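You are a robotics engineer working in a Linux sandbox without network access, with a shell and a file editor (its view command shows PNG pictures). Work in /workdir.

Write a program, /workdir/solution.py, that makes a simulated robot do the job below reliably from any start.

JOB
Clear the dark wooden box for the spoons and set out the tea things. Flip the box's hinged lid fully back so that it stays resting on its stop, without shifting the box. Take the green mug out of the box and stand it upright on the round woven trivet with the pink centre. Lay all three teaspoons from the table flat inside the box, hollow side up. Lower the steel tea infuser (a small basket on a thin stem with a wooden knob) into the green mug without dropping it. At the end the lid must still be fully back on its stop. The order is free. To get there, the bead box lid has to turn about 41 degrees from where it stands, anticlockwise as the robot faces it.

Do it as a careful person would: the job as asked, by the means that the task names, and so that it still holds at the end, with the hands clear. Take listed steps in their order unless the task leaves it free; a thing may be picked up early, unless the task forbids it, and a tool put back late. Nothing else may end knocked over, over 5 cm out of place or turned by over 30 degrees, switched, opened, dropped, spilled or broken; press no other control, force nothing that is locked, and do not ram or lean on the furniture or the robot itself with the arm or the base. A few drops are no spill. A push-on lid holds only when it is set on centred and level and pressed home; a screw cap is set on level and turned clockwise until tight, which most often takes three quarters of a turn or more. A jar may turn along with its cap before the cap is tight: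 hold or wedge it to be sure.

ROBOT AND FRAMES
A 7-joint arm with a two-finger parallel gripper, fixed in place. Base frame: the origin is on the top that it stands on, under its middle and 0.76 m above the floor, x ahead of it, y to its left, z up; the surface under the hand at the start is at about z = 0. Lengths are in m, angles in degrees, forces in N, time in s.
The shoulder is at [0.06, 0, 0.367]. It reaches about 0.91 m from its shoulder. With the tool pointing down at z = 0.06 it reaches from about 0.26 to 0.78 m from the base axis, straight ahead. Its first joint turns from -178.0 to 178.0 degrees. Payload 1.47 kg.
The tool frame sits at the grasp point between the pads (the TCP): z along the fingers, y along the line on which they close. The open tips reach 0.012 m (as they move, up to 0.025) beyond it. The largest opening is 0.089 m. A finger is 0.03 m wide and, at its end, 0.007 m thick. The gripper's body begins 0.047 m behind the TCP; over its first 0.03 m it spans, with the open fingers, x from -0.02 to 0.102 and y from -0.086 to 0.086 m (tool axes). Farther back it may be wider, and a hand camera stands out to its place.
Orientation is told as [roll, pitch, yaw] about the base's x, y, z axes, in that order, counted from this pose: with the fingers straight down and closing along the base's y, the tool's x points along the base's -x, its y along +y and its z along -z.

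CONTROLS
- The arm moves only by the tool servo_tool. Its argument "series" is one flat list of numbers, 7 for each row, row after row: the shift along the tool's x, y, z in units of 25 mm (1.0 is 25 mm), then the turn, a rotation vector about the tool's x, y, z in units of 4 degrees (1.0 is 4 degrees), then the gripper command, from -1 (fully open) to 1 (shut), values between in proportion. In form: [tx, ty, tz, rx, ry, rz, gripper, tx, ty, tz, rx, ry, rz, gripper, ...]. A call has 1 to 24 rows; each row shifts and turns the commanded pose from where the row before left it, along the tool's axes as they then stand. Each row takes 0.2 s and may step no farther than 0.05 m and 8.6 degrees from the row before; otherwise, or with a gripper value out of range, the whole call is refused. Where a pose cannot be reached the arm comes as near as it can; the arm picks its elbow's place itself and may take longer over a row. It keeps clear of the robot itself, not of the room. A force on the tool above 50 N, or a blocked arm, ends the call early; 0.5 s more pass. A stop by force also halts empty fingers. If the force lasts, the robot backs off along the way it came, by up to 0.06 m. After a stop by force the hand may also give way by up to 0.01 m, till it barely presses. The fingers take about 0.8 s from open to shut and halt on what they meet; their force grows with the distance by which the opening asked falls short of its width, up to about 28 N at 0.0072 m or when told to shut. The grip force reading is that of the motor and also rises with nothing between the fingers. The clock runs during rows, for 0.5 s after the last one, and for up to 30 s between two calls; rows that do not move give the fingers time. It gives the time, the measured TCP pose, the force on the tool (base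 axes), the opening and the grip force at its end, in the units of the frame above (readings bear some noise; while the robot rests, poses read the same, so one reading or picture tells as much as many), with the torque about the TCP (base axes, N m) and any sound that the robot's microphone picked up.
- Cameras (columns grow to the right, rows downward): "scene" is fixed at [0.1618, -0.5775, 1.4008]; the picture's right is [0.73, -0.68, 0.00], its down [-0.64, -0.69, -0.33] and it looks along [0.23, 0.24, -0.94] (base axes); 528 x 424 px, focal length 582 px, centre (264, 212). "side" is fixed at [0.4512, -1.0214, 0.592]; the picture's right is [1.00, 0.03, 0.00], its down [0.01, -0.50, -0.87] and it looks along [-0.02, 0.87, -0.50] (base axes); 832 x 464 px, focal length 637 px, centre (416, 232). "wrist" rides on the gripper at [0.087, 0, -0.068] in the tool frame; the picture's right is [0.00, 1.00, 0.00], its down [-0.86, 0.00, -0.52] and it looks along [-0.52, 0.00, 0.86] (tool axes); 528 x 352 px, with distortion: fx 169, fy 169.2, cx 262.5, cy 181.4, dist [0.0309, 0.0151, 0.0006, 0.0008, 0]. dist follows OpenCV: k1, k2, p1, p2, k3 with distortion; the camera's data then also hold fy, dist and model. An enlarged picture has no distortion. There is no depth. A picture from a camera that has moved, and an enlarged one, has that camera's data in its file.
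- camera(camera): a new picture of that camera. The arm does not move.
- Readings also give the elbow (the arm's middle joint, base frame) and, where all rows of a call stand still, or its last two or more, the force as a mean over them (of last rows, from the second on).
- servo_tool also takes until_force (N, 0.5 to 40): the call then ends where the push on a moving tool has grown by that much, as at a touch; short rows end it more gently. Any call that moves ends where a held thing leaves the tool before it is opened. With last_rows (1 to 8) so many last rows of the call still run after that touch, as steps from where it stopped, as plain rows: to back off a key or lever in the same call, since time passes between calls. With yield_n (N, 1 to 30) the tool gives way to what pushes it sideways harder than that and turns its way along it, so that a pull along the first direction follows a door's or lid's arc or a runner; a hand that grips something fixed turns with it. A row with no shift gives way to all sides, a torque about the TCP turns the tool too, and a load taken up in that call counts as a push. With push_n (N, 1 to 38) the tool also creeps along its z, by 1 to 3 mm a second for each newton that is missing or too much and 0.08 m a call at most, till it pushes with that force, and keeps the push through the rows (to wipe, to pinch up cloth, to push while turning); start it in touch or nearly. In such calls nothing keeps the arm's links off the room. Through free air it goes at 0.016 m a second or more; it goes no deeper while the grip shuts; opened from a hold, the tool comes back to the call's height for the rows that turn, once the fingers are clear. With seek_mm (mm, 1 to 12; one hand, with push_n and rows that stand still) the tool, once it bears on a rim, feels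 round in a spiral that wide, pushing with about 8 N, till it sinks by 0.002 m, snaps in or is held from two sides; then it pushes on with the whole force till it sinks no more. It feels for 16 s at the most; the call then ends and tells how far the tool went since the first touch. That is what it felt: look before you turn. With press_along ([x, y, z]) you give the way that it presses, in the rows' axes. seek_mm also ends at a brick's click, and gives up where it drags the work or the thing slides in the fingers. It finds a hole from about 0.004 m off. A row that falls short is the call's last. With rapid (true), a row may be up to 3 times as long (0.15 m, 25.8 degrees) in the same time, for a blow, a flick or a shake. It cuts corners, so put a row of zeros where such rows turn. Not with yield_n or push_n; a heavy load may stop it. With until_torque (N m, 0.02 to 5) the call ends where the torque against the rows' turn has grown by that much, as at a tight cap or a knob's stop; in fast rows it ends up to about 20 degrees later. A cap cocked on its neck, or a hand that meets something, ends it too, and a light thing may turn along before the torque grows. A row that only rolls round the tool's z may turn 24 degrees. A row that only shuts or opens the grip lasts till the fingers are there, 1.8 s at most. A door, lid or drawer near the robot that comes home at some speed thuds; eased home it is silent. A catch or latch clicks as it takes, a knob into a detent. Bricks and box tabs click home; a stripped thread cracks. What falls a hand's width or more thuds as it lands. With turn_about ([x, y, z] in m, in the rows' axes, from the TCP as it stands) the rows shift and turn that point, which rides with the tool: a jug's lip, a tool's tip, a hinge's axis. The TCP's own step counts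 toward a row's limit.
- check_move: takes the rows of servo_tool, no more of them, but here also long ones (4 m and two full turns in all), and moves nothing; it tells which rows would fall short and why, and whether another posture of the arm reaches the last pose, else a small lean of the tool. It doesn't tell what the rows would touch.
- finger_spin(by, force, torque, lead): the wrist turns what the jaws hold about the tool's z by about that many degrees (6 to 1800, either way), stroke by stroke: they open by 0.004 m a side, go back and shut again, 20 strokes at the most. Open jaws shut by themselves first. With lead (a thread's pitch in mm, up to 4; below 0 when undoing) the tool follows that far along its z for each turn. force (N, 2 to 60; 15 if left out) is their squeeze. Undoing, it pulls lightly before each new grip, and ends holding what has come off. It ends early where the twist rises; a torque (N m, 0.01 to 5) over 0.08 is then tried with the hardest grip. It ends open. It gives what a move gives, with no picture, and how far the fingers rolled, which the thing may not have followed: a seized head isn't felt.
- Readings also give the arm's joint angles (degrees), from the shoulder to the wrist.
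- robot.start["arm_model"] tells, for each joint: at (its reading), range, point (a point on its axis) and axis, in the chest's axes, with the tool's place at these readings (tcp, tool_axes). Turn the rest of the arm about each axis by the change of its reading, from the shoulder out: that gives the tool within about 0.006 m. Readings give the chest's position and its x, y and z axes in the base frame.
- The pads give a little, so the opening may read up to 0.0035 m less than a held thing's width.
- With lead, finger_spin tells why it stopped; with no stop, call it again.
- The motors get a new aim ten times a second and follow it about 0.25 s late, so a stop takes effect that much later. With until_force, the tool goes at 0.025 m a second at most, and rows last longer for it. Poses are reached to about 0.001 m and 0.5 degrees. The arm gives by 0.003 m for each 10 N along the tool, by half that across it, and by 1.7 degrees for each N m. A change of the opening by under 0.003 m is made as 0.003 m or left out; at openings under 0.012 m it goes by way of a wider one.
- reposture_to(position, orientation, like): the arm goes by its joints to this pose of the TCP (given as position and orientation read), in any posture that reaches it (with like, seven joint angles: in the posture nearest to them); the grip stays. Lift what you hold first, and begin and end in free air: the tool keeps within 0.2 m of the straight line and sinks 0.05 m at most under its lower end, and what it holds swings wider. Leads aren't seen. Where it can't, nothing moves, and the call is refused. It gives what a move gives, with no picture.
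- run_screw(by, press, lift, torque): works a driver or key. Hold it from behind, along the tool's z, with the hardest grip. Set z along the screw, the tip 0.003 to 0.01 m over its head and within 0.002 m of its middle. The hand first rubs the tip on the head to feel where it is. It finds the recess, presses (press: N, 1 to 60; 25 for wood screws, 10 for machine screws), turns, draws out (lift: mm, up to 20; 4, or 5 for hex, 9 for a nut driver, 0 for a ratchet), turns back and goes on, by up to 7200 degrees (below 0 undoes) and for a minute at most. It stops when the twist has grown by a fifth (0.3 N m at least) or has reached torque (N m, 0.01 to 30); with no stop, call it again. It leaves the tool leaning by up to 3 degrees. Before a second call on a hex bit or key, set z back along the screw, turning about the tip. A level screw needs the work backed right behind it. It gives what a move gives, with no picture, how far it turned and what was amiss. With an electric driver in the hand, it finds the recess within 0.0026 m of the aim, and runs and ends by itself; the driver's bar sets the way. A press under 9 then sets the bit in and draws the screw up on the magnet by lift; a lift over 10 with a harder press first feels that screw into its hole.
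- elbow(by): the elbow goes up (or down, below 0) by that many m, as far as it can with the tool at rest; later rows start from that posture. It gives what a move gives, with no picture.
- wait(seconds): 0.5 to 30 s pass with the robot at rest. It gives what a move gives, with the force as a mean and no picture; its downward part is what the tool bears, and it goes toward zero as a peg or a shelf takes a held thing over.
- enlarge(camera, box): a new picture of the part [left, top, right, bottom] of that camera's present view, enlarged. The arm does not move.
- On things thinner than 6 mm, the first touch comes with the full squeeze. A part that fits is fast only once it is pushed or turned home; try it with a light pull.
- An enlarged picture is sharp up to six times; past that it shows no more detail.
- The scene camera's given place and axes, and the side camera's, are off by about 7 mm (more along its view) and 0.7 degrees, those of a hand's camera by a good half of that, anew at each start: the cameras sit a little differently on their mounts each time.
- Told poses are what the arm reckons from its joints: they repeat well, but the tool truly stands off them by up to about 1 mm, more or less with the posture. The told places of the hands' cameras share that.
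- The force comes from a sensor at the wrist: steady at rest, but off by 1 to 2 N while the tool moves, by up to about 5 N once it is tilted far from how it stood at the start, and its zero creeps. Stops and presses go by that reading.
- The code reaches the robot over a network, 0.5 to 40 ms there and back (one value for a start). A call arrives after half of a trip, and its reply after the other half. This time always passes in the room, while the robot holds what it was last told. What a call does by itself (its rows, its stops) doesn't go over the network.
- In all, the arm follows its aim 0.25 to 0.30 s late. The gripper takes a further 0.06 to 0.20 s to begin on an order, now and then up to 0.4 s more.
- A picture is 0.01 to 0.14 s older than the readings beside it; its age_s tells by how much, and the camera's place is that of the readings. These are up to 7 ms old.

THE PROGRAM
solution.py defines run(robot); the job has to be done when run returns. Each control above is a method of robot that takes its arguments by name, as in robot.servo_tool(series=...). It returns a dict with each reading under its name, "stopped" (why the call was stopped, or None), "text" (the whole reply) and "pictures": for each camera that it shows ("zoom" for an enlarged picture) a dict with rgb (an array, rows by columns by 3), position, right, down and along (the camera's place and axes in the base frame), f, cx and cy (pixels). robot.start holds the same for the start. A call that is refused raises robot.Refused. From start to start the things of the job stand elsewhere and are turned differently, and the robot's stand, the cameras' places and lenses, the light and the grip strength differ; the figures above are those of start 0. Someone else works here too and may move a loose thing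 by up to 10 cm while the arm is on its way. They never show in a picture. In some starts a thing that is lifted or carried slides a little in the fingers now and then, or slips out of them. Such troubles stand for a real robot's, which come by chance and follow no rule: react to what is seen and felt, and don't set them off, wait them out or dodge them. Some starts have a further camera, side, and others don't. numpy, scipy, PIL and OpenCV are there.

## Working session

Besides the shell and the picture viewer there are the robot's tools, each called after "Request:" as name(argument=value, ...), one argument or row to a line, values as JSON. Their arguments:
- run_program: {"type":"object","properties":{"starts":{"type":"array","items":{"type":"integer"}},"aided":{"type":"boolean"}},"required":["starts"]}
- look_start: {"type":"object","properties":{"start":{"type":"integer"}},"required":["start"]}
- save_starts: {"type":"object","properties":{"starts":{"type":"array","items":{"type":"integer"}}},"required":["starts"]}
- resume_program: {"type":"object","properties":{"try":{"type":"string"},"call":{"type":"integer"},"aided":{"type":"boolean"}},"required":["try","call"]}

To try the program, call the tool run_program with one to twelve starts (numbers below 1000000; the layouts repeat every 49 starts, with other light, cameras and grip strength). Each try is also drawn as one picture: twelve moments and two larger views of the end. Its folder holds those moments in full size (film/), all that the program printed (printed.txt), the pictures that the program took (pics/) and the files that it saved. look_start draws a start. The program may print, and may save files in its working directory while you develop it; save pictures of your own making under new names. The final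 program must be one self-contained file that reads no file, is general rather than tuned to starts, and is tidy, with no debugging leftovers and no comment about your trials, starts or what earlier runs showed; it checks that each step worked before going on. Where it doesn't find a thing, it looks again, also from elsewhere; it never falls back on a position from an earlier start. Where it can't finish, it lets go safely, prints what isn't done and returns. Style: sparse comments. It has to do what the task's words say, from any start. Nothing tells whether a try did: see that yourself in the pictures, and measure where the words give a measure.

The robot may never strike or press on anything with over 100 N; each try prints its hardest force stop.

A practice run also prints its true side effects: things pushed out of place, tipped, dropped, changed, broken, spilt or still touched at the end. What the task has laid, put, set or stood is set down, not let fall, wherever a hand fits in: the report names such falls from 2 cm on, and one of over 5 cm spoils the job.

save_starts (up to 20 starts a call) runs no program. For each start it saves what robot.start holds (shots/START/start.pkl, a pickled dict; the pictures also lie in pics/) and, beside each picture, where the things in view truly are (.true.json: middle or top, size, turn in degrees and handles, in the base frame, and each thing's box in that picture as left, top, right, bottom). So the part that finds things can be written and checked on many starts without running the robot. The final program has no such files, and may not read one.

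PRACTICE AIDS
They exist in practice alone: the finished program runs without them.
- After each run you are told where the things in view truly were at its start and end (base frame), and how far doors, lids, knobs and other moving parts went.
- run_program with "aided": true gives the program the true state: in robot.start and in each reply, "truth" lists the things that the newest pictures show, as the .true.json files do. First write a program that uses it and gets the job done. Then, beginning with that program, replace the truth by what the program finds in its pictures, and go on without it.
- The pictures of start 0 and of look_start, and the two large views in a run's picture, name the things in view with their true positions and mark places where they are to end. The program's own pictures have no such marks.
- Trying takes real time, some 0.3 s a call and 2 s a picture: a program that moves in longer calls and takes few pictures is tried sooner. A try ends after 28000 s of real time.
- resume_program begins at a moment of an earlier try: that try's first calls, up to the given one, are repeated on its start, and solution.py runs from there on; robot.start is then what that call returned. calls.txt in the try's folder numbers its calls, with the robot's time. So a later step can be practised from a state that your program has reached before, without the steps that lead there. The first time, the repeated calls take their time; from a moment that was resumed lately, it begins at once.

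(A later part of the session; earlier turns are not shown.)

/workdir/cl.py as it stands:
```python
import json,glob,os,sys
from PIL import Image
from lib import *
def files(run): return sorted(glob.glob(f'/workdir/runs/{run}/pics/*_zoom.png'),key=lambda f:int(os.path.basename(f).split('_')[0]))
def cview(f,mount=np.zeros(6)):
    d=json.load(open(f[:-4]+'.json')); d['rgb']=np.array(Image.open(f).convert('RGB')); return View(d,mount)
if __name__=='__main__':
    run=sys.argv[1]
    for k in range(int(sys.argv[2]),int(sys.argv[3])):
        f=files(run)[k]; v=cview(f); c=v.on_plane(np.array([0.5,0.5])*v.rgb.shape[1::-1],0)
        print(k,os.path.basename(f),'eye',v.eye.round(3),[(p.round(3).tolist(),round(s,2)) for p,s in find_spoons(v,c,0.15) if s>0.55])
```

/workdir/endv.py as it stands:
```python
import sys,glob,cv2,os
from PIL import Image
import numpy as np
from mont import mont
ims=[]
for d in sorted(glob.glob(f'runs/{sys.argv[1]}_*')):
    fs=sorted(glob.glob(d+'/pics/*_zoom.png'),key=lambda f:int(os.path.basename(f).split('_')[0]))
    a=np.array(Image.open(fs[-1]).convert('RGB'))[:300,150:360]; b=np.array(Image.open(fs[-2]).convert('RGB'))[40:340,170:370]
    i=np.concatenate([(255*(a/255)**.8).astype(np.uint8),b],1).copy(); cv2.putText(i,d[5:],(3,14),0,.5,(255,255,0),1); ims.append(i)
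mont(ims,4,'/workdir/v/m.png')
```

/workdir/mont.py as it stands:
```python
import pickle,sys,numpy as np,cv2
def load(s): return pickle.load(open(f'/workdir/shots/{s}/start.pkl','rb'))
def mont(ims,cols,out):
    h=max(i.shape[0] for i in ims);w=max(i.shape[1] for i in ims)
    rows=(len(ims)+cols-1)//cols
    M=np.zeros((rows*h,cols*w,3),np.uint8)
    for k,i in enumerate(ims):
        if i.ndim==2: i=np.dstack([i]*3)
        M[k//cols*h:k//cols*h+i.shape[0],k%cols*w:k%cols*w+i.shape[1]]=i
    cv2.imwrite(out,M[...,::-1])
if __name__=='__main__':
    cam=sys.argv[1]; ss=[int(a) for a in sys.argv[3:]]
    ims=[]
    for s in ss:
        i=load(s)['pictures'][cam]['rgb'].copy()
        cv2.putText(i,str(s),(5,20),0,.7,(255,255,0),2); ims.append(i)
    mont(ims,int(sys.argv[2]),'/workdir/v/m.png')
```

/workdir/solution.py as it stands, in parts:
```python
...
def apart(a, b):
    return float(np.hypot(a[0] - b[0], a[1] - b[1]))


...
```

Request:
run_program(
  starts=[384,357,377,344,346,351,353,360,366,371,380,387],
)

```text
start 384: the program ran to its end; ended at 365 s after 232 calls; force stops 0; side effects: none; picture: runs/039_start384/film.png
truly, at the start (base frame, m): bead box lid middle [0.7, 0.105, 0.124], turned to 58.6 degrees (shut 0.0, open 100.0); mug middle [0.698, 0.075, 0.054], turned 0.0 degrees; round weaving middle [0.437, 0.336, 0.021], turned 0.0 degrees; teaspoon middle [0.52, -0.074, 0.007], turned 22.0 degrees; bead box top [0.7, 0.07, 0.006], turned 0.0 degrees; teaspoon middle [0.227, 0.002, 0.007], turned -133.0 degrees; teaspoon middle [0.563, 0.185, 0.007], turned -3.0 degrees; filled tea infuser middle [0.748, 0.302, 0.07], turned -137.0 degrees; thick speckled yarn middle [0.304, 0.26, 0.007]; slate yarn middle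 [0.309, 0.271, 0.003]; short speckled yarn middle [0.323, 0.284, 0.005]; charcoal yarn middle [0.309, 0.277, 0.004]; long speckled yarn middle [0.311, 0.286, 0.006]; blue-grey yarn middle [0.284, 0.286, 0.005]; ten-centimetre embroidery hoop middle [0.545, 0.312, 0.005], turned 159.0 degrees; ten-centimetre embroidery hoop outer ring middle [0.546, 0.316, 0.005], turned 159.0 degrees
truly, at the end (base frame, m): bead box lid middle [0.7, 0.159, 0.132], turned to 100.0 degrees (shut 0.0, open 100.0); mug middle [0.457, 0.341, 0.07], turned 1.0 degrees; round weaving middle [0.437, 0.336, 0.019], turned 0.0 degrees; teaspoon middle [0.724, 0.087, 0.013], turned 0.0 degrees; bead box top [0.7, 0.07, 0.006], turned 0.0 degrees; teaspoon middle [0.719, 0.062, 0.013], turned -180.0 degrees; teaspoon middle [0.682, 0.036, 0.013], turned 180.0 degrees; filled tea infuser middle [0.436, 0.34, 0.099], turned -179.0 degrees; bead box middle [0.7, 0.07, 0.028], turned 0.0 degrees; count key middle [0.81, 0.189, 0.02], slid to -0.0 (shut 0.0, open 0.003); row counter middle [0.81, 0.205, 0.01], turned 0.0 degrees; ten-centimetre embroidery hoop middle [0.545, 0.312, 0.005], turned 159.0 degrees; ten-centimetre embroidery hoop outer ring middle [0.547, 0.316, 0.005], turned 159.0 degrees; smallest embroidery hoop middle [0.648, 0.344, 0.014], turned 100.0 degrees; smallest embroidery hoop outer ring middle [0.652, 0.345, 0.014], turned 100.0 degrees; plain bamboo ring middle [0.646, 0.346, 0.005], turned 0.0 degrees
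truly, parts that move: bead box lid turns from 0 (shut) to 100 (open) degrees: 58.6 at the start, 58.6 to 100 on the way, 100 at the end; tea bag tag turns from -35 (shut) to 35 (open) degrees: 1.2 at the start, 0.2 to 1.3 on the way, 0.2 at the end; smallest embroidery hoop screw turns from 0 (shut) to 360 (open) degrees: 0 at the start, 0 to 0 on the way, 0 at the end; ten-centimetre embroidery hoop screw turns from 0 (shut) to 360 (open) degrees: 0 at the start, 0 to 0 on the way, 0 at the end; count key slides from 0 (shut) to 3 (open) mm: -0 at the start, -0 to -0 on the way, -0 at the end; red clear key slides from 0 (shut) to 3 (open) mm: -0 at the start, -0 to -0 on the way, -0 at the end
All done.

start 357: the program ran to its end; ended at 346 s after 230 calls; force stops 0; side effects: none; picture: runs/039_start357/film.png
truly, at the start (base frame, m): bead box lid middle [0.569, -0.421, 0.124], turned to 58.6 degrees (shut 0.0, open 100.0); mug middle [0.547, -0.44, 0.054], turned -45.0 degrees; round weaving middle [0.547, -0.071, 0.021], turned -45.0 degrees; teaspoon middle [0.449, -0.546, 0.007], turned 127.0 degrees; bead box top [0.545, -0.445, 0.006], turned -45.0 degrees; teaspoon middle [0.193, -0.131, 0.007], turned -21.0 degrees; teaspoon middle [0.284, -0.194, 0.007], turned 53.0 degrees; filled tea infuser middle [0.826, -0.244, 0.07], turned -94.0 degrees
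truly, at the end (base frame, m): bead box lid middle [0.608, -0.382, 0.132], turned to 100.0 degrees (shut 0.0, open 100.0); mug middle [0.567, -0.076, 0.07], turned -44.0 degrees; round weaving middle [0.547, -0.07, 0.019], turned -45.0 degrees; teaspoon middle [0.506, -0.454, 0.013], turned 135.0 degrees; bead box top [0.545, -0.445, 0.006], turned -45.0 degrees; teaspoon middle [0.557, -0.467, 0.013], turned -44.0 degrees; teaspoon middle [0.541, -0.417, 0.013], turned 134.0 degrees; filled tea infuser middle [0.549, -0.065, 0.099], turned -143.0 degrees; bead box middle [0.545, -0.445, 0.028], turned -45.0 degrees; row counter middle [0.718, -0.428, 0.01], turned -45.0 degrees; ten-centimetre embroidery hoop middle [0.606, -0.163, 0.005], turned 114.0 degrees; ten-centimetre embroidery hoop outer ring middle [0.61, -0.161, 0.005], turned 114.0 degrees; smallest embroidery hoop middle [0.702, -0.214, 0.014], turned 55.0 degrees; smallest embroidery hoop outer ring middle [0.705, -0.217, 0.014], turned 55.0 degrees; plain bamboo ring middle [0.702, -0.211, 0.005], turned -45.0 degrees; smallest embroidery hoop screw middle [0.745, -0.237, 0.014], turned to 0.0 degrees (shut 0.0, open 360.0)
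truly, parts that move: bead box lid turns from 0 (shut) to 100 (open) degrees: 58.6 at the start, 58.6 to 100 on the way, 100 at the end; tea bag tag turns from -35 (shut) to 35 (open) degrees: 1.2 at the start, 0.1 to 1.2 on the way, 0.1 at the end; warmer power key slides from 0 (shut) to 2 (open) mm: -0 at the start, -0 to -0 on the way, -0 at the end; smallest embroidery hoop screw turns from 0 (shut) to 360 (open) degrees: 0 at the start, 0 to 0 on the way, 0 at the end; ten-centimetre embroidery hoop screw turns from 0 (shut) to 360 (open) degrees: 0 at the start, 0 to 0 on the way, 0 at the end; pattern book cover turns from 0 (shut) to 175 (open) degrees: -0 at the start, -0 to -0 on the way, -0 at the end; small spray bottle trigger turns from 0 (shut) to 20 (open) degrees: -0 at the start, -0 to -0 on the way, -0 at the end; count key slides from 0 (shut) to 3 (open) mm: -0 at the start, -0 to -0 on the way, -0 at the end
All done.

start 377: the program ran to its end; ended at 397 s after 256 calls; force stops 0; side effects: none; picture: runs/039_start377/film.png
truly, at the start (base frame, m): bead box lid middle [0.7, 0.105, 0.124], turned to 58.6 degrees (shut 0.0, open 100.0); mug middle [0.698, 0.075, 0.054], turned 0.0 degrees; round weaving middle [0.437, 0.336, 0.021], turned 0.0 degrees; teaspoon middle [0.266, -0.057, 0.007], turned -161.0 degrees; bead box top [0.7, 0.07, 0.006], turned 0.0 degrees; teaspoon middle [0.212, 0.067, 0.007], turned -84.0 degrees; teaspoon middle [0.455, 0.139, 0.007], turned 114.0 degrees; filled tea infuser middle [0.68, 0.217, 0.07], turned -26.0 degrees
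truly, at the end (base frame, m): bead box lid middle [0.7, 0.159, 0.132], turned to 100.0 degrees (shut 0.0, open 100.0); mug middle [0.461, 0.338, 0.07], turned 1.0 degrees; round weaving middle [0.437, 0.336, 0.019], turned 0.0 degrees; teaspoon middle [0.724, 0.062, 0.013], turned 180.0 degrees; bead box top [0.7, 0.07, 0.006], turned 0.0 degrees; teaspoon middle [0.722, 0.037, 0.013], turned 0.0 degrees; teaspoon middle [0.679, 0.087, 0.013], turned -180.0 degrees; filled tea infuser middle [0.443, 0.338, 0.099], turned -4.0 degrees; bead box middle [0.7, 0.07, 0.028], turned 0.0 degrees; count key middle [0.81, 0.189, 0.02], slid to -0.0 (shut 0.0, open 0.003); row counter middle [0.81, 0.205, 0.01], turned 0.0 degrees; red clear key middle [0.825, 0.223, 0.02], slid to -0.0 (shut 0.0, open 0.003); ten-centimetre embroidery hoop middle [0.545, 0.312, 0.005], turned 159.0 degrees; ten-centimetre embroidery hoop outer ring middle [0.546, 0.316, 0.005], turned 159.0 degrees; smallest embroidery hoop middle [0.648, 0.344, 0.014], turned 100.0 degrees; smallest embroidery hoop outer ring middle [0.652, 0.345, 0.014], turned 100.0 degrees
truly, parts that move: bead box lid turns from 0 (shut) to 100 (open) degrees: 58.6 at the start, 58.6 to 100 on the way, 100 at the end; tea bag tag turns from -35 (shut) to 35 (open) degrees: 1.2 at the start, -0.5 to 1.2 on the way, -0 at the end; count key slides from 0 (shut) to 3 (open) mm: -0 at the start, -0 to -0 on the way, -0 at the end; smallest embroidery hoop screw turns from 0 (shut) to 360 (open) degrees: 0 at the start, 0 to 0 on the way, 0 at the end; ten-centimetre embroidery hoop screw turns from 0 (shut) to 360 (open) degrees: 0 at the start, 0 to 0 on the way, 0 at the end; red clear key slides from 0 (shut) to 3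 (open) mm: -0 at the start, -0 to -0 on the way, -0 at the end
All done.

start 344: the program ran to its end; ended at 294 s after 191 calls; force stops 0; side effects: none; picture: runs/039_start344/film.png
truly, at the start (base frame, m): bead box lid middle [0.65, 0.105, 0.124], turned to 58.6 degrees (shut 0.0, open 100.0); mug middle [0.648, 0.075, 0.054], turned 0.0 degrees; round weaving middle [0.387, 0.336, 0.021], turned 0.0 degrees; teaspoon middle [0.428, -0.055, 0.007], turned 12.0 degrees; bead box top [0.65, 0.07, 0.006], turned 0.0 degrees; teaspoon middle [0.301, 0.025, 0.007], turned 83.0 degrees; teaspoon middle [0.421, 0.165, 0.007], turned 177.0 degrees; filled tea infuser middle [0.611, 0.472, 0.07], turned 112.0 degrees; thick speckled yarn middle [0.254, 0.26, 0.007]
truly, at the end (base frame, m): bead box lid middle [0.65, 0.159, 0.132], turned to 100.0 degrees (shut 0.0, open 100.0); mug middle [0.409, 0.344, 0.07], turned -3.0 degrees; round weaving middle [0.387, 0.339, 0.019], turned -2.0 degrees; teaspoon middle [0.673, 0.037, 0.013], turned 0.0 degrees; bead box top [0.65, 0.07, 0.006], turned 0.0 degrees; teaspoon middle [0.673, 0.088, 0.013], turned 0.0 degrees; teaspoon middle [0.63, 0.062, 0.013], turned -180.0 degrees; filled tea infuser middle [0.388, 0.346, 0.099], turned 58.0 degrees; bead box middle [0.65, 0.07, 0.028], turned 0.0 degrees; count key middle [0.76, 0.189, 0.02], slid to -0.0 (shut 0.0, open 0.003); row counter middle [0.76, 0.205, 0.01], turned 0.0 degrees; red clear key middle [0.775, 0.223, 0.02], slid to -0.0 (shut 0.0, open 0.003); ten-centimetre embroidery hoop middle [0.495, 0.311, 0.005], turned 158.0 degrees; ten-centimetre embroidery hoop outer ring middle [0.496, 0.316, 0.005], turned 158.0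 degrees; smallest embroidery hoop middle [0.598, 0.344, 0.014], turned 100.0 degrees; smallest embroidery hoop outer ring middle [0.602, 0.345, 0.014], turned 100.0 degrees
truly, parts that move: bead box lid turns from 0 (shut) to 100 (open) degrees: 58.6 at the start, 58.6 to 100 on the way, 100 at the end; tea bag tag turns from -35 (shut) to 35 (open) degrees: 1.2 at the start, -1 to 1.2 on the way, -0.1 at the end; count key slides from 0 (shut) to 3 (open) mm: -0 at the start, -0 to -0 on the way, -0 at the end; red clear key slides from 0 (shut) to 3 (open) mm: -0 at the start, -0 to -0 on the way, -0 at the end; smallest embroidery hoop screw turns from 0 (shut) to 360 (open) degrees: 0 at the start, 0 to 0 on the way, 0 at the end; ten-centimetre embroidery hoop screw turns from 0 (shut) to 360 (open) degrees: 0 at the start, 0 to 0 on the way, 0 at the end
All done.

start 346: the program ran to its end; ended at 293 s after 192 calls; force stops 0; side effects: none; picture: runs/039_start346/film.png
truly, at the start (base frame, m): bead box lid middle [0.65, 0.105, 0.124], turned to 58.6 degrees (shut 0.0, open 100.0); mug middle [0.648, 0.075, 0.054], turned 0.0 degrees; round weaving middle [0.387, 0.336, 0.021], turned 0.0 degrees; teaspoon middle [0.465, -0.07, 0.007], turned -34.0 degrees; bead box top [0.65, 0.07, 0.006], turned 0.0 degrees; teaspoon middle [0.332, -0.042, 0.007], turned -73.0 degrees; teaspoon middle [0.326, 0.168, 0.007], turned -13.0 degrees; filled tea infuser middle [0.612, 0.465, 0.07], turned 27.0 degrees; tea bag tag middle [0.252, 0.418, 0.063], turned to 1.2 degrees (shut -35.0, open 35.0); cream mug middle [0.282, 0.444, 0.061], turned 0.0 degrees; long speckled yarn middle [0.261, 0.286, 0.006]; short speckled yarn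 middle [0.273, 0.284, 0.005]; thick speckled yarn middle [0.254, 0.26, 0.007]; blue-grey yarn middle [0.234, 0.286, 0.005]; charcoal yarn middle [0.259, 0.277, 0.004]; slate yarn middle [0.259, 0.271, 0.003]
truly, at the end (base frame, m): bead box lid middle [0.65, 0.159, 0.132], turned to 100.0 degrees (shut 0.0, open 100.0); mug middle [0.406, 0.341, 0.07], turned 1.0 degrees; round weaving middle [0.387, 0.336, 0.019], turned 0.0 degrees; teaspoon middle [0.672, 0.036, 0.013], turned 0.0 degrees; bead box top [0.65, 0.07, 0.006], turned 0.0 degrees; teaspoon middle [0.67, 0.088, 0.013], turned 0.0 degrees; teaspoon middle [0.628, 0.063, 0.013], turned 1.0 degrees; filled tea infuser middle [0.384, 0.339, 0.099], turned -27.0 degrees; bead box middle [0.65, 0.07, 0.028], turned 0.0 degrees; count key middle [0.76, 0.189, 0.02], slid to -0.0 (shut 0.0, open 0.003); row counter middle [0.76, 0.205, 0.01], turned 0.0 degrees; red clear key middle [0.775, 0.223, 0.02], slid to -0.0 (shut 0.0, open 0.003); ten-centimetre embroidery hoop middle [0.495, 0.312, 0.005], turned 159.0 degrees; ten-centimetre embroidery hoop outer ring middle [0.496, 0.316, 0.005], turned 159.0 degrees; smallest embroidery hoop middle [0.598, 0.344, 0.014], turned 100.0 degrees; smallest embroidery hoop outer ring middle [0.602, 0.345, 0.014], turned 100.0 degrees
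truly, parts that move: bead box lid turns from 0 (shut) to 100 (open) degrees: 58.6 at the start, 58.6 to 100 on the way, 100 at the end; tea bag tag turns from -35 (shut) to 35 (open) degrees: 1.2 at the start, 0.8 to 1.2 on the way, 0.8 at the end; count key slides from 0 (shut) to 3 (open) mm: -0 at the start, -0 to -0 on the way, -0 at the end; red clear key slides from 0 (shut) to 3 (open) mm: -0 at the start, -0 to -0 on the way, -0 at the end; smallest embroidery hoop screw turns from 0 (shut) to 360 (open) degrees: 0 at the start, 0 to 0 on the way, 0 at the end; ten-centimetre embroidery hoop screw turns from 0 (shut) to 360 (open) degrees: 0 at the start, 0 to 0 on the way, 0 at the end
All done.

start 351: the program ran to its end; ended at 324 s after 215 calls; force stops 0; side effects: none; picture: runs/039_start351/film.png
truly, at the start (base frame, m): bead box lid middle [0.569, -0.421, 0.124], turned to 58.6 degrees (shut 0.0, open 100.0); mug middle [0.547, -0.44, 0.054], turned -45.0 degrees; round weaving middle [0.547, -0.071, 0.021], turned -45.0 degrees; teaspoon middle [0.278, -0.163, 0.007], turned -88.0 degrees; bead box top [0.545, -0.445, 0.006], turned -45.0 degrees; teaspoon middle [0.319, -0.44, 0.007], turned 160.0 degrees; teaspoon middle [0.33, -0.34, 0.007], turned -48.0 degrees; filled tea infuser middle [0.814, -0.15, 0.07], turned -145.0 degrees
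truly, at the end (base frame, m): bead box lid middle [0.608, -0.382, 0.132], turned to 100.0 degrees (shut 0.0, open 100.0); mug middle [0.567, -0.077, 0.07], turned -45.0 degrees; round weaving middle [0.547, -0.071, 0.019], turned -45.0 degrees; teaspoon middle [0.573, -0.45, 0.013], turned -46.0 degrees; bead box top [0.545, -0.445, 0.006], turned -45.0 degrees; teaspoon middle [0.523, -0.434, 0.013], turned 135.0 degrees; teaspoon middle [0.537, -0.485, 0.013], turned -45.0 degrees; filled tea infuser middle [0.552, -0.062, 0.099], turned 160.0 degrees; bead box middle [0.545, -0.445, 0.028], turned -45.0 degrees; count key middle [0.707, -0.439, 0.02], slid to -0.0 (shut 0.0, open 0.003); row counter middle [0.718, -0.428, 0.01], turned -45.0 degrees; red clear key middle [0.741, -0.425, 0.02], slid to -0.0 (shut 0.0, open 0.003); ten-centimetre embroidery hoop middle [0.606, -0.165, 0.005], turned 114.0 degrees; ten-centimetre embroidery hoop outer ring middle [0.61, -0.163, 0.005], turned 114.0 degrees; smallest embroidery hoop middle [0.702, -0.214, 0.014], turned 55.0 degrees; smallest embroidery hoop outer ring middle [0.705, -0.217, 0.014], turned 55.0 degrees
truly, parts that move: bead box lid turns from 0 (shut) to 100 (open) degrees: 58.6 at the start, 58.6 to 100 on the way, 100 at the end; tea bag tag turns from -35 (shut) to 35 (open) degrees: 1.2 at the start, -0.1 to 1.2 on the way, -0 at the end; warmer power key slides from 0 (shut) to 2 (open) mm: -0 at the start, -0 to -0 on the way, -0 at the end; smallest embroidery hoop screw turns from 0 (shut) to 360 (open) degrees: 0 at the start, 0 to 0 on the way, 0 at the end; ten-centimetre embroidery hoop screw turns from 0 (shut) to 360 (open) degrees: 0 at the start, 0 to 0 on the way, 0 at the end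; pattern book cover turns from 0 (shut) to 175 (open) degrees: -0 at the start, -0 to -0 on the way, -0 at the end; small spray bottle trigger turns from 0 (shut) to 20 (open) degrees: -0 at the start, -0 to -0 on the way, -0 at the end; count key slides from 0 (shut) to 3 (open) mm: -0 at the start, -0 to -0 on the way, -0 at the end
lay spoon 1 in the box: the spoon does not lie between the fingers
All done.

start 353: the program ran to its end; ended at 393 s after 262 calls; force stops 0; side effects: none; picture: runs/039_start353/film.png
truly, at the start (base frame, m): bead box lid middle [0.7, 0.105, 0.124], turned to 58.6 degrees (shut 0.0, open 100.0); mug middle [0.698, 0.075, 0.054], turned 0.0 degrees; round weaving middle [0.437, 0.336, 0.021], turned 0.0 degrees; teaspoon middle [0.642, -0.052, 0.007], turned 0.0 degrees; teaspoon middle [0.475, -0.021, 0.007], turned 23.0 degrees; teaspoon middle [0.496, 0.193, 0.007], turned -172.0 degrees; filled tea infuser middle [0.689, 0.45, 0.07], turned 174.0 degrees
truly, at the end (base frame, m): bead box lid middle [0.7, 0.159, 0.132], turned to 100.0 degrees (shut 0.0, open 100.0); mug middle [0.461, 0.334, 0.07], turned 0.0 degrees; round weaving middle [0.437, 0.337, 0.019], turned -1.0 degrees; teaspoon middle [0.678, 0.062, 0.013], turned 0.0 degrees; bead box top [0.7, 0.07, 0.006], turned 0.0 degrees; teaspoon middle [0.723, 0.087, 0.013], turned 0.0 degrees; teaspoon middle [0.679, 0.037, 0.013], turned -180.0 degrees; filled tea infuser middle [0.444, 0.335, 0.099], turned 120.0 degrees; bead box middle [0.7, 0.07, 0.028], turned 0.0 degrees; count key middle [0.81, 0.189, 0.02], slid to -0.0 (shut 0.0, open 0.003); row counter middle [0.81, 0.205, 0.01], turned 0.0 degrees; ten-centimetre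 embroidery hoop middle [0.545, 0.312, 0.005], turned 159.0 degrees; ten-centimetre embroidery hoop outer ring middle [0.546, 0.316, 0.005], turned 159.0 degrees; smallest embroidery hoop middle [0.648, 0.344, 0.014], turned 100.0 degrees; smallest embroidery hoop outer ring middle [0.652, 0.345, 0.014], turned 100.0 degrees; plain bamboo ring middle [0.646, 0.346, 0.005], turned 0.0 degrees
truly, parts that move: bead box lid turns from 0 (shut) to 100 (open) degrees: 58.6 at the start, 58.6 to 100 on the way, 100 at the end; tea bag tag turns from -35 (shut) to 35 (open) degrees: 1.2 at the start, -1.3 to 1.2 on the way, -0.2 at the end; smallest embroidery hoop screw turns from 0 (shut) to 360 (open) degrees: 0 at the start, 0 to 0 on the way, 0 at the end; ten-centimetre embroidery hoop screw turns from 0 (shut) to 360 (open) degrees: 0 at the start, 0 to 0 on the way, 0 at the end; count key slides from 0 (shut) to 3 (open) mm: -0 at the start, -0 to -0 on the way, -0 at the end; red clear key slides from 0 (shut) to 3 (open) mm: -0 at the start, -0 to -0 on the way, -0 at the end
All done.

start 360: the program ran to its end; ended at 293 s after 189 calls; force stops 0; side effects: none; picture: runs/039_start360/film.png
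truly, at the start (base frame, m): bead box lid middle [0.569, -0.421, 0.124], turned to 58.6 degrees (shut 0.0, open 100.0); mug middle [0.547, -0.44, 0.054], turned -45.0 degrees; round weaving middle [0.547, -0.071, 0.021], turned -45.0 degrees; teaspoon middle [0.231, -0.187, 0.007], turned 116.0 degrees; bead box top [0.545, -0.445, 0.006], turned -45.0 degrees; teaspoon middle [0.292, -0.422, 0.007], turned -47.0 degrees; teaspoon middle [0.393, -0.208, 0.007], turned 142.0 degrees; filled tea infuser middle [0.555, -0.264, 0.07], turned -75.0 degrees; thick speckled yarn middle [0.399, -0.031, 0.007]; short speckled yarn middle [0.429, -0.027, 0.005]; long speckled yarn middle [0.422, -0.018, 0.006]; slate yarn middle [0.411, -0.027, 0.003]; charcoal yarn middle [0.414, -0.022, 0.004]; tea bag tag middle [0.509, 0.082, 0.063], turned to 1.2 degrees (shut -35.0, open 35.0); blue-grey yarn middle [0.403, 0.001, 0.005]; ten-centimetre embroidery hoop middle [0.606, -0.165, 0.005], turned 114.0 degrees
truly, at the end (base frame, m): bead box lid middle [0.608, -0.382, 0.132], turned to 100.0 degrees (shut 0.0, open 100.0); mug middle [0.567, -0.084, 0.068], turned -45.0 degrees; round weaving middle [0.549, -0.078, 0.016], turned -46.0 degrees; teaspoon middle [0.506, -0.455, 0.013], turned 134.0 degrees; bead box top [0.545, -0.445, 0.006], turned -45.0 degrees; teaspoon middle [0.573, -0.45, 0.013], turned -46.0 degrees; teaspoon middle [0.555, -0.468, 0.013], turned 135.0 degrees; filled tea infuser middle [0.553, -0.065, 0.096], turned -49.0 degrees; bead box middle [0.545, -0.445, 0.028], turned -45.0 degrees; count key middle [0.707, -0.439, 0.02], slid to -0.0 (shut 0.0, open 0.003); row counter middle [0.718, -0.428, 0.01], turned -45.0 degrees; red clear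 key middle [0.741, -0.425, 0.02], slid to -0.0 (shut 0.0, open 0.003); ten-centimetre embroidery hoop middle [0.606, -0.168, 0.005], turned 115.0 degrees; ten-centimetre embroidery hoop outer ring middle [0.61, -0.166, 0.005], turned 115.0 degrees; smallest embroidery hoop middle [0.702, -0.214, 0.014], turned 55.0 degrees; smallest embroidery hoop outer ring middle [0.705, -0.217, 0.014], turned 55.0 degrees
truly, parts that move: bead box lid turns from 0 (shut) to 100 (open) degrees: 58.6 at the start, 58.6 to 100 on the way, 100 at the end; tea bag tag turns from -35 (shut) to 35 (open) degrees: 1.2 at the start, 0.1 to 1.2 on the way, 0.1 at the end; warmer power key slides from 0 (shut) to 2 (open) mm: -0 at the start, -0 to -0 on the way, -0 at the end; smallest embroidery hoop screw turns from 0 (shut) to 360 (open) degrees: 0 at the start, 0 to 0 on the way, 0 at the end; ten-centimetre embroidery hoop screw turns from 0 (shut) to 360 (open) degrees: 0 at the start, 0 to 0 on the way, 0 at the end; pattern book cover turns from 0 (shut) to 175 (open) degrees: -0 at the start, -0 to -0 on the way, -0 at the end; small spray bottle trigger turns from 0 (shut) to 20 (open) degrees: -0 at the start, -0 to -0 on the way, -0 at the end; count key slides from 0 (shut) to 3 (open) mm: -0 at the start, -0 to -0 on the way, -0 at the end
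All done.

start 366: the program ran to its end; ended at 292 s after 191 calls; force stops 0; side effects: none; picture: runs/039_start366/film.png
truly, at the start (base frame, m): bead box lid middle [0.7, 0.105, 0.124], turned to 58.6 degrees (shut 0.0, open 100.0); mug middle [0.698, 0.075, 0.054], turned 0.0 degrees; round weaving middle [0.437, 0.336, 0.021], turned 0.0 degrees; teaspoon middle [0.48, -0.057, 0.007], turned 5.0 degrees; bead box top [0.7, 0.07, 0.006], turned 0.0 degrees; teaspoon middle [0.333, -0.049, 0.007], turned 50.0 degrees; teaspoon middle [0.418, 0.123, 0.007], turned 7.0 degrees; filled tea infuser middle [0.761, 0.284, 0.07], turned -37.0 degrees; tea bag tag middle [0.302, 0.418, 0.063], turned to 1.2 degrees (shut -35.0, open 35.0); thick speckled yarn middle [0.304, 0.26, 0.007]; short speckled yarn middle [0.323, 0.284, 0.005]; long speckled yarn middle [0.311, 0.286, 0.006]; slate yarn middle [0.309, 0.271, 0.003]; charcoal yarn middle [0.309, 0.277, 0.004]; blue-grey yarn middle [0.284, 0.286, 0.005]; cream mug middle [0.332, 0.444, 0.061], turned 0.0 degrees
truly, at the end (base frame, m): bead box lid middle [0.7, 0.159, 0.132], turned to 100.0 degrees (shut 0.0, open 100.0); mug middle [0.454, 0.343, 0.07], turned 0.0 degrees; round weaving middle [0.437, 0.336, 0.019], turned 0.0 degrees; teaspoon middle [0.678, 0.062, 0.013], turned 0.0 degrees; bead box top [0.7, 0.07, 0.006], turned 0.0 degrees; teaspoon middle [0.723, 0.036, 0.013], turned -1.0 degrees; teaspoon middle [0.724, 0.087, 0.013], turned -1.0 degrees; filled tea infuser middle [0.434, 0.344, 0.099], turned -76.0 degrees; bead box middle [0.7, 0.07, 0.028], turned 0.0 degrees; count key middle [0.81, 0.189, 0.02], slid to -0.0 (shut 0.0, open 0.003); row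 counter middle [0.81, 0.205, 0.01], turned 0.0 degrees; red clear key middle [0.825, 0.223, 0.02], slid to -0.0 (shut 0.0, open 0.003); ten-centimetre embroidery hoop middle [0.545, 0.311, 0.005], turned 159.0 degrees; ten-centimetre embroidery hoop outer ring middle [0.546, 0.316, 0.005], turned 159.0 degrees; smallest embroidery hoop middle [0.648, 0.344, 0.014], turned 100.0 degrees; smallest embroidery hoop outer ring middle [0.652, 0.345, 0.014], turned 100.0 degrees
truly, parts that move: bead box lid turns from 0 (shut) to 100 (open) degrees: 58.6 at the start, 58.6 to 100 on the way, 100 at the end; tea bag tag turns from -35 (shut) to 35 (open) degrees: 1.2 at the start, -2.2 to 1.2 on the way, -0.3 at the end; count key slides from 0 (shut) to 3 (open) mm: -0 at the start, -0 to -0 on the way, -0 at the end; smallest embroidery hoop screw turns from 0 (shut) to 360 (open) degrees: 0 at the start, 0 to 0 on the way, 0 at the end; ten-centimetre embroidery hoop screw turns from 0 (shut) to 360 (open) degrees: 0 at the start, 0 to 0 on the way, 0 at the end; red clear key slides from 0 (shut) to 3 (open) mm: -0 at the start, -0 to -0 on the way, -0 at the end
All done.

start 371: the program ran to its end; ended at 355 s after 238 calls; force stops 0; side effects: none; picture: runs/039_start371/film.png
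truly, at the start (base frame, m): bead box lid middle [0.7, 0.105, 0.124], turned to 58.6 degrees (shut 0.0, open 100.0); mug middle [0.698, 0.075, 0.054], turned 0.0 degrees; round weaving middle [0.437, 0.336, 0.021], turned 0.0 degrees; teaspoon middle [0.483, -0.016, 0.007], turned -80.0 degrees; bead box top [0.7, 0.07, 0.006], turned 0.0 degrees; teaspoon middle [0.383, -0.058, 0.007], turned 46.0 degrees; teaspoon middle [0.426, 0.136, 0.007], turned 58.0 degrees; filled tea infuser middle [0.63, 0.185, 0.07], turned 35.0 degrees
truly, at the end (base frame, m): bead box lid middle [0.7, 0.159, 0.132], turned to 100.0 degrees (shut 0.0, open 100.0); mug middle [0.456, 0.343, 0.07], turned 0.0 degrees; round weaving middle [0.437, 0.337, 0.019], turned 0.0 degrees; teaspoon middle [0.678, 0.087, 0.013], turned -180.0 degrees; bead box top [0.7, 0.07, 0.006], turned 0.0 degrees; teaspoon middle [0.723, 0.036, 0.013], turned 0.0 degrees; teaspoon middle [0.679, 0.061, 0.013], turned -1.0 degrees; filled tea infuser middle [0.436, 0.345, 0.099], turned 59.0 degrees; bead box middle [0.7, 0.07, 0.028], turned 0.0 degrees; count key middle [0.81, 0.189, 0.02], slid to -0.0 (shut 0.0, open 0.003); row counter middle [0.81, 0.205, 0.01], turned 0.0 degrees; red clear key middle [0.825, 0.223, 0.02], slid to -0.0 (shut 0.0, open 0.003); ten-centimetre embroidery hoop middle [0.545, 0.312, 0.005], turned 159.0 degrees; ten-centimetre embroidery hoop outer ring middle [0.546, 0.316, 0.005], turned 159.0 degrees; smallest embroidery hoop middle [0.648, 0.344, 0.014], turned 100.0 degrees; smallest embroidery hoop outer ring middle [0.652, 0.345, 0.014], turned 100.0 degrees
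truly, parts that move: bead box lid turns from 0 (shut) to 100 (open) degrees: 58.6 at the start, 58.6 to 100 on the way, 100 at the end; tea bag tag turns from -35 (shut) to 35 (open) degrees: 1.2 at the start, -0.2 to 1.2 on the way, -0 at the end; count key slides from 0 (shut) to 3 (open) mm: -0 at the start, -0 to -0 on the way, -0 at the end; smallest embroidery hoop screw turns from 0 (shut) to 360 (open) degrees: 0 at the start, 0 to 0 on the way, 0 at the end; ten-centimetre embroidery hoop screw turns from 0 (shut) to 360 (open) degrees: 0 at the start, 0 to 0 on the way, 0 at the end; red clear key slides from 0 (shut) to 3 (open) mm: -0 at the start, -0 to -0 on the way, -0 at the end
lay spoon 2 in the box: the spoon does not lie between the fingers
All done.

start 380: the program ran to its end; ended at 307 s after 192 calls; force stops 0; side effects: none; picture: runs/039_start380/film.png
truly, at the start (base frame, m): bead box lid middle [0.498, -0.35, 0.124], turned to 58.6 degrees (shut 0.0, open 100.0); mug middle [0.476, -0.37, 0.054], turned -45.0 degrees; round weaving middle [0.476, -0.001, 0.021], turned -45.0 degrees; teaspoon middle [0.214, -0.141, 0.007], turned -57.0 degrees; bead box top [0.474, -0.374, 0.006], turned -45.0 degrees; teaspoon middle [0.129, -0.232, 0.007], turned 51.0 degrees; teaspoon middle [0.347, -0.132, 0.007], turned -59.0 degrees; filled tea infuser middle [0.774, -0.343, 0.07], turned 35.0 degrees; bead box middle [0.474, -0.374, 0.028], turned -45.0 degrees
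truly, at the end (base frame, m): bead box lid middle [0.537, -0.311, 0.132], turned to 100.0 degrees (shut 0.0, open 100.0); mug middle [0.494, -0.007, 0.07], turned -43.0 degrees; round weaving middle [0.476, 0.0, 0.019], turned -45.0 degrees; teaspoon middle [0.5, -0.378, 0.013], turned -45.0 degrees; bead box top [0.474, -0.374, 0.006], turned -45.0 degrees; teaspoon middle [0.435, -0.383, 0.013], turned 134.0 degrees; teaspoon middle [0.454, -0.366, 0.013], turned -46.0 degrees; filled tea infuser middle [0.478, 0.006, 0.099], turned 2.0 degrees; bead box middle [0.474, -0.374, 0.028], turned -45.0 degrees; count key middle [0.636, -0.368, 0.02], slid to -0.0 (shut 0.0, open 0.003); row counter middle [0.647, -0.357, 0.01], turned -45.0 degrees; ten-centimetre embroidery hoop middle [0.535, -0.094, 0.005], turned 114.0 degrees; ten-centimetre embroidery hoop outer ring middle [0.539, -0.092, 0.005], turned 114.0 degrees; smallest embroidery hoop middle [0.631, -0.144, 0.014], turned 55.0 degrees; smallest embroidery hoop outer ring middle [0.635, -0.146, 0.014], turned 55.0 degrees; plain bamboo ring middle [0.631, -0.141, 0.005], turned -45.0 degrees
truly, parts that move: bead box lid turns from 0 (shut) to 100 (open) degrees: 58.6 at the start, 58.6 to 100 on the way, 100 at the end; tea bag tag turns from -35 (shut) to 35 (open) degrees: 1.2 at the start, 0.1 to 1.2 on the way, 0.1 at the end; count key slides from 0 (shut) to 3 (open) mm: -0 at the start, -0 to -0 on the way, -0 at the end; red clear key slides from 0 (shut) to 3 (open) mm: -0 at the start, -0 to -0 on the way, -0 at the end; smallest embroidery hoop screw turns from 0 (shut) to 360 (open) degrees: 0 at the start, 0 to 0 on the way, 0 at the end; ten-centimetre embroidery hoop screw turns from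 0 (shut) to 360 (open) degrees: 0 at the start, 0 to 0 on the way, 0 at the end; pattern book cover turns from 0 (shut) to 175 (open) degrees: -0 at the start, -0 to -0 on the way, -0 at the end; small spray bottle trigger turns from 0 (shut) to 20 (open) degrees: -0 at the start, -0 to -0 on the way, -0 at the end
All done.

start 387: the program ran to its end; ended at 328 s after 216 calls; force stops 0; side effects: none; picture: runs/039_start387/film.png
truly, at the start (base frame, m): bead box lid middle [0.65, 0.105, 0.124], turned to 58.6 degrees (shut 0.0, open 100.0); mug middle [0.648, 0.075, 0.054], turned 0.0 degrees; round weaving middle [0.387, 0.336, 0.021], turned 0.0 degrees; teaspoon middle [0.354, -0.082, 0.007], turned 105.0 degrees; bead box top [0.65, 0.07, 0.006], turned 0.0 degrees; teaspoon middle [0.515, -0.083, 0.007], turned 155.0 degrees; teaspoon middle [0.367, 0.135, 0.007], turned 9.0 degrees; filled tea infuser middle [0.768, 0.294, 0.07], turned -79.0 degrees
truly, at the end (base frame, m): bead box lid middle [0.65, 0.159, 0.132], turned to 100.0 degrees (shut 0.0, open 100.0); mug middle [0.407, 0.343, 0.07], turned 1.0 degrees; round weaving middle [0.387, 0.337, 0.019], turned 0.0 degrees; teaspoon middle [0.629, 0.036, 0.013], turned 180.0 degrees; bead box top [0.65, 0.07, 0.006], turned 0.0 degrees; teaspoon middle [0.629, 0.087, 0.013], turned -180.0 degrees; teaspoon middle [0.673, 0.062, 0.013], turned 1.0 degrees; filled tea infuser middle [0.388, 0.343, 0.099], turned -115.0 degrees; bead box middle [0.65, 0.07, 0.028], turned 0.0 degrees; count key middle [0.76, 0.189, 0.02], slid to -0.0 (shut 0.0, open 0.003); row counter middle [0.76, 0.205, 0.01], turned 0.0 degrees; red clear key middle [0.775, 0.223, 0.02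], slid to -0.0 (shut 0.0, open 0.003); ten-centimetre embroidery hoop middle [0.495, 0.312, 0.005], turned 159.0 degrees; ten-centimetre embroidery hoop outer ring middle [0.496, 0.316, 0.005], turned 159.0 degrees; smallest embroidery hoop middle [0.598, 0.344, 0.014], turned 100.0 degrees; smallest embroidery hoop outer ring middle [0.602, 0.345, 0.014], turned 100.0 degrees
truly, parts that move: bead box lid turns from 0 (shut) to 100 (open) degrees: 58.6 at the start, 58.6 to 100 on the way, 100 at the end; tea bag tag turns from -35 (shut) to 35 (open) degrees: 1.2 at the start, 0.7 to 1.2 on the way, 0.7 at the end; count key slides from 0 (shut) to 3 (open) mm: -0 at the start, -0 to -0 on the way, -0 at the end; red clear key slides from 0 (shut) to 3 (open) mm: -0 at the start, -0 to -0 on the way, -0 at the end; smallest embroidery hoop screw turns from 0 (shut) to 360 (open) degrees: 0 at the start, 0 to 0 on the way, 0 at the end; ten-centimetre embroidery hoop screw turns from 0 (shut) to 360 (open) degrees: 0 at the start, 0 to 0 on the way, 0 at the end
lay spoon 1 in the box: the spoon does not lie between the fingers
All done.
```

```bash
cd /workdir && python endv.py 039 && python - <<'E'
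from cl import *
from mont import mont
ims=[]
for run in ('039_start351','039_start371','039_start387'):
    fs=files(run); V=[cview(f) for f in fs]; n=0
    low=[k for k,v in enumerate(V) if v.eye[2]<0.11]
    for k in low:
        if not (0.14<V[k+1].eye[2]<0.2 and apart(V[k+1].eye,V[k].eye)>0.1) and n<2:
            n+=1
            for j in (k-1,k):
                i=V[j].rgb.astype(np.uint8).copy(); cv2.putText(i,f'{run} {j}',(5,16),0,.5,(255,255,0),1); ims.append(i)
mont(ims,4,'/workdir/v/m2.png')
E
md5sum solution.py final_039.py runs/039_start384/solution.py
```

```text
dd5c399187ffb22716d8234f88fa9953  solution.py
dd5c399187ffb22716d8234f88fa9953  final_039.py
dd5c399187ffb22716d8234f88fa9953  runs/039_start384/solution.py
```

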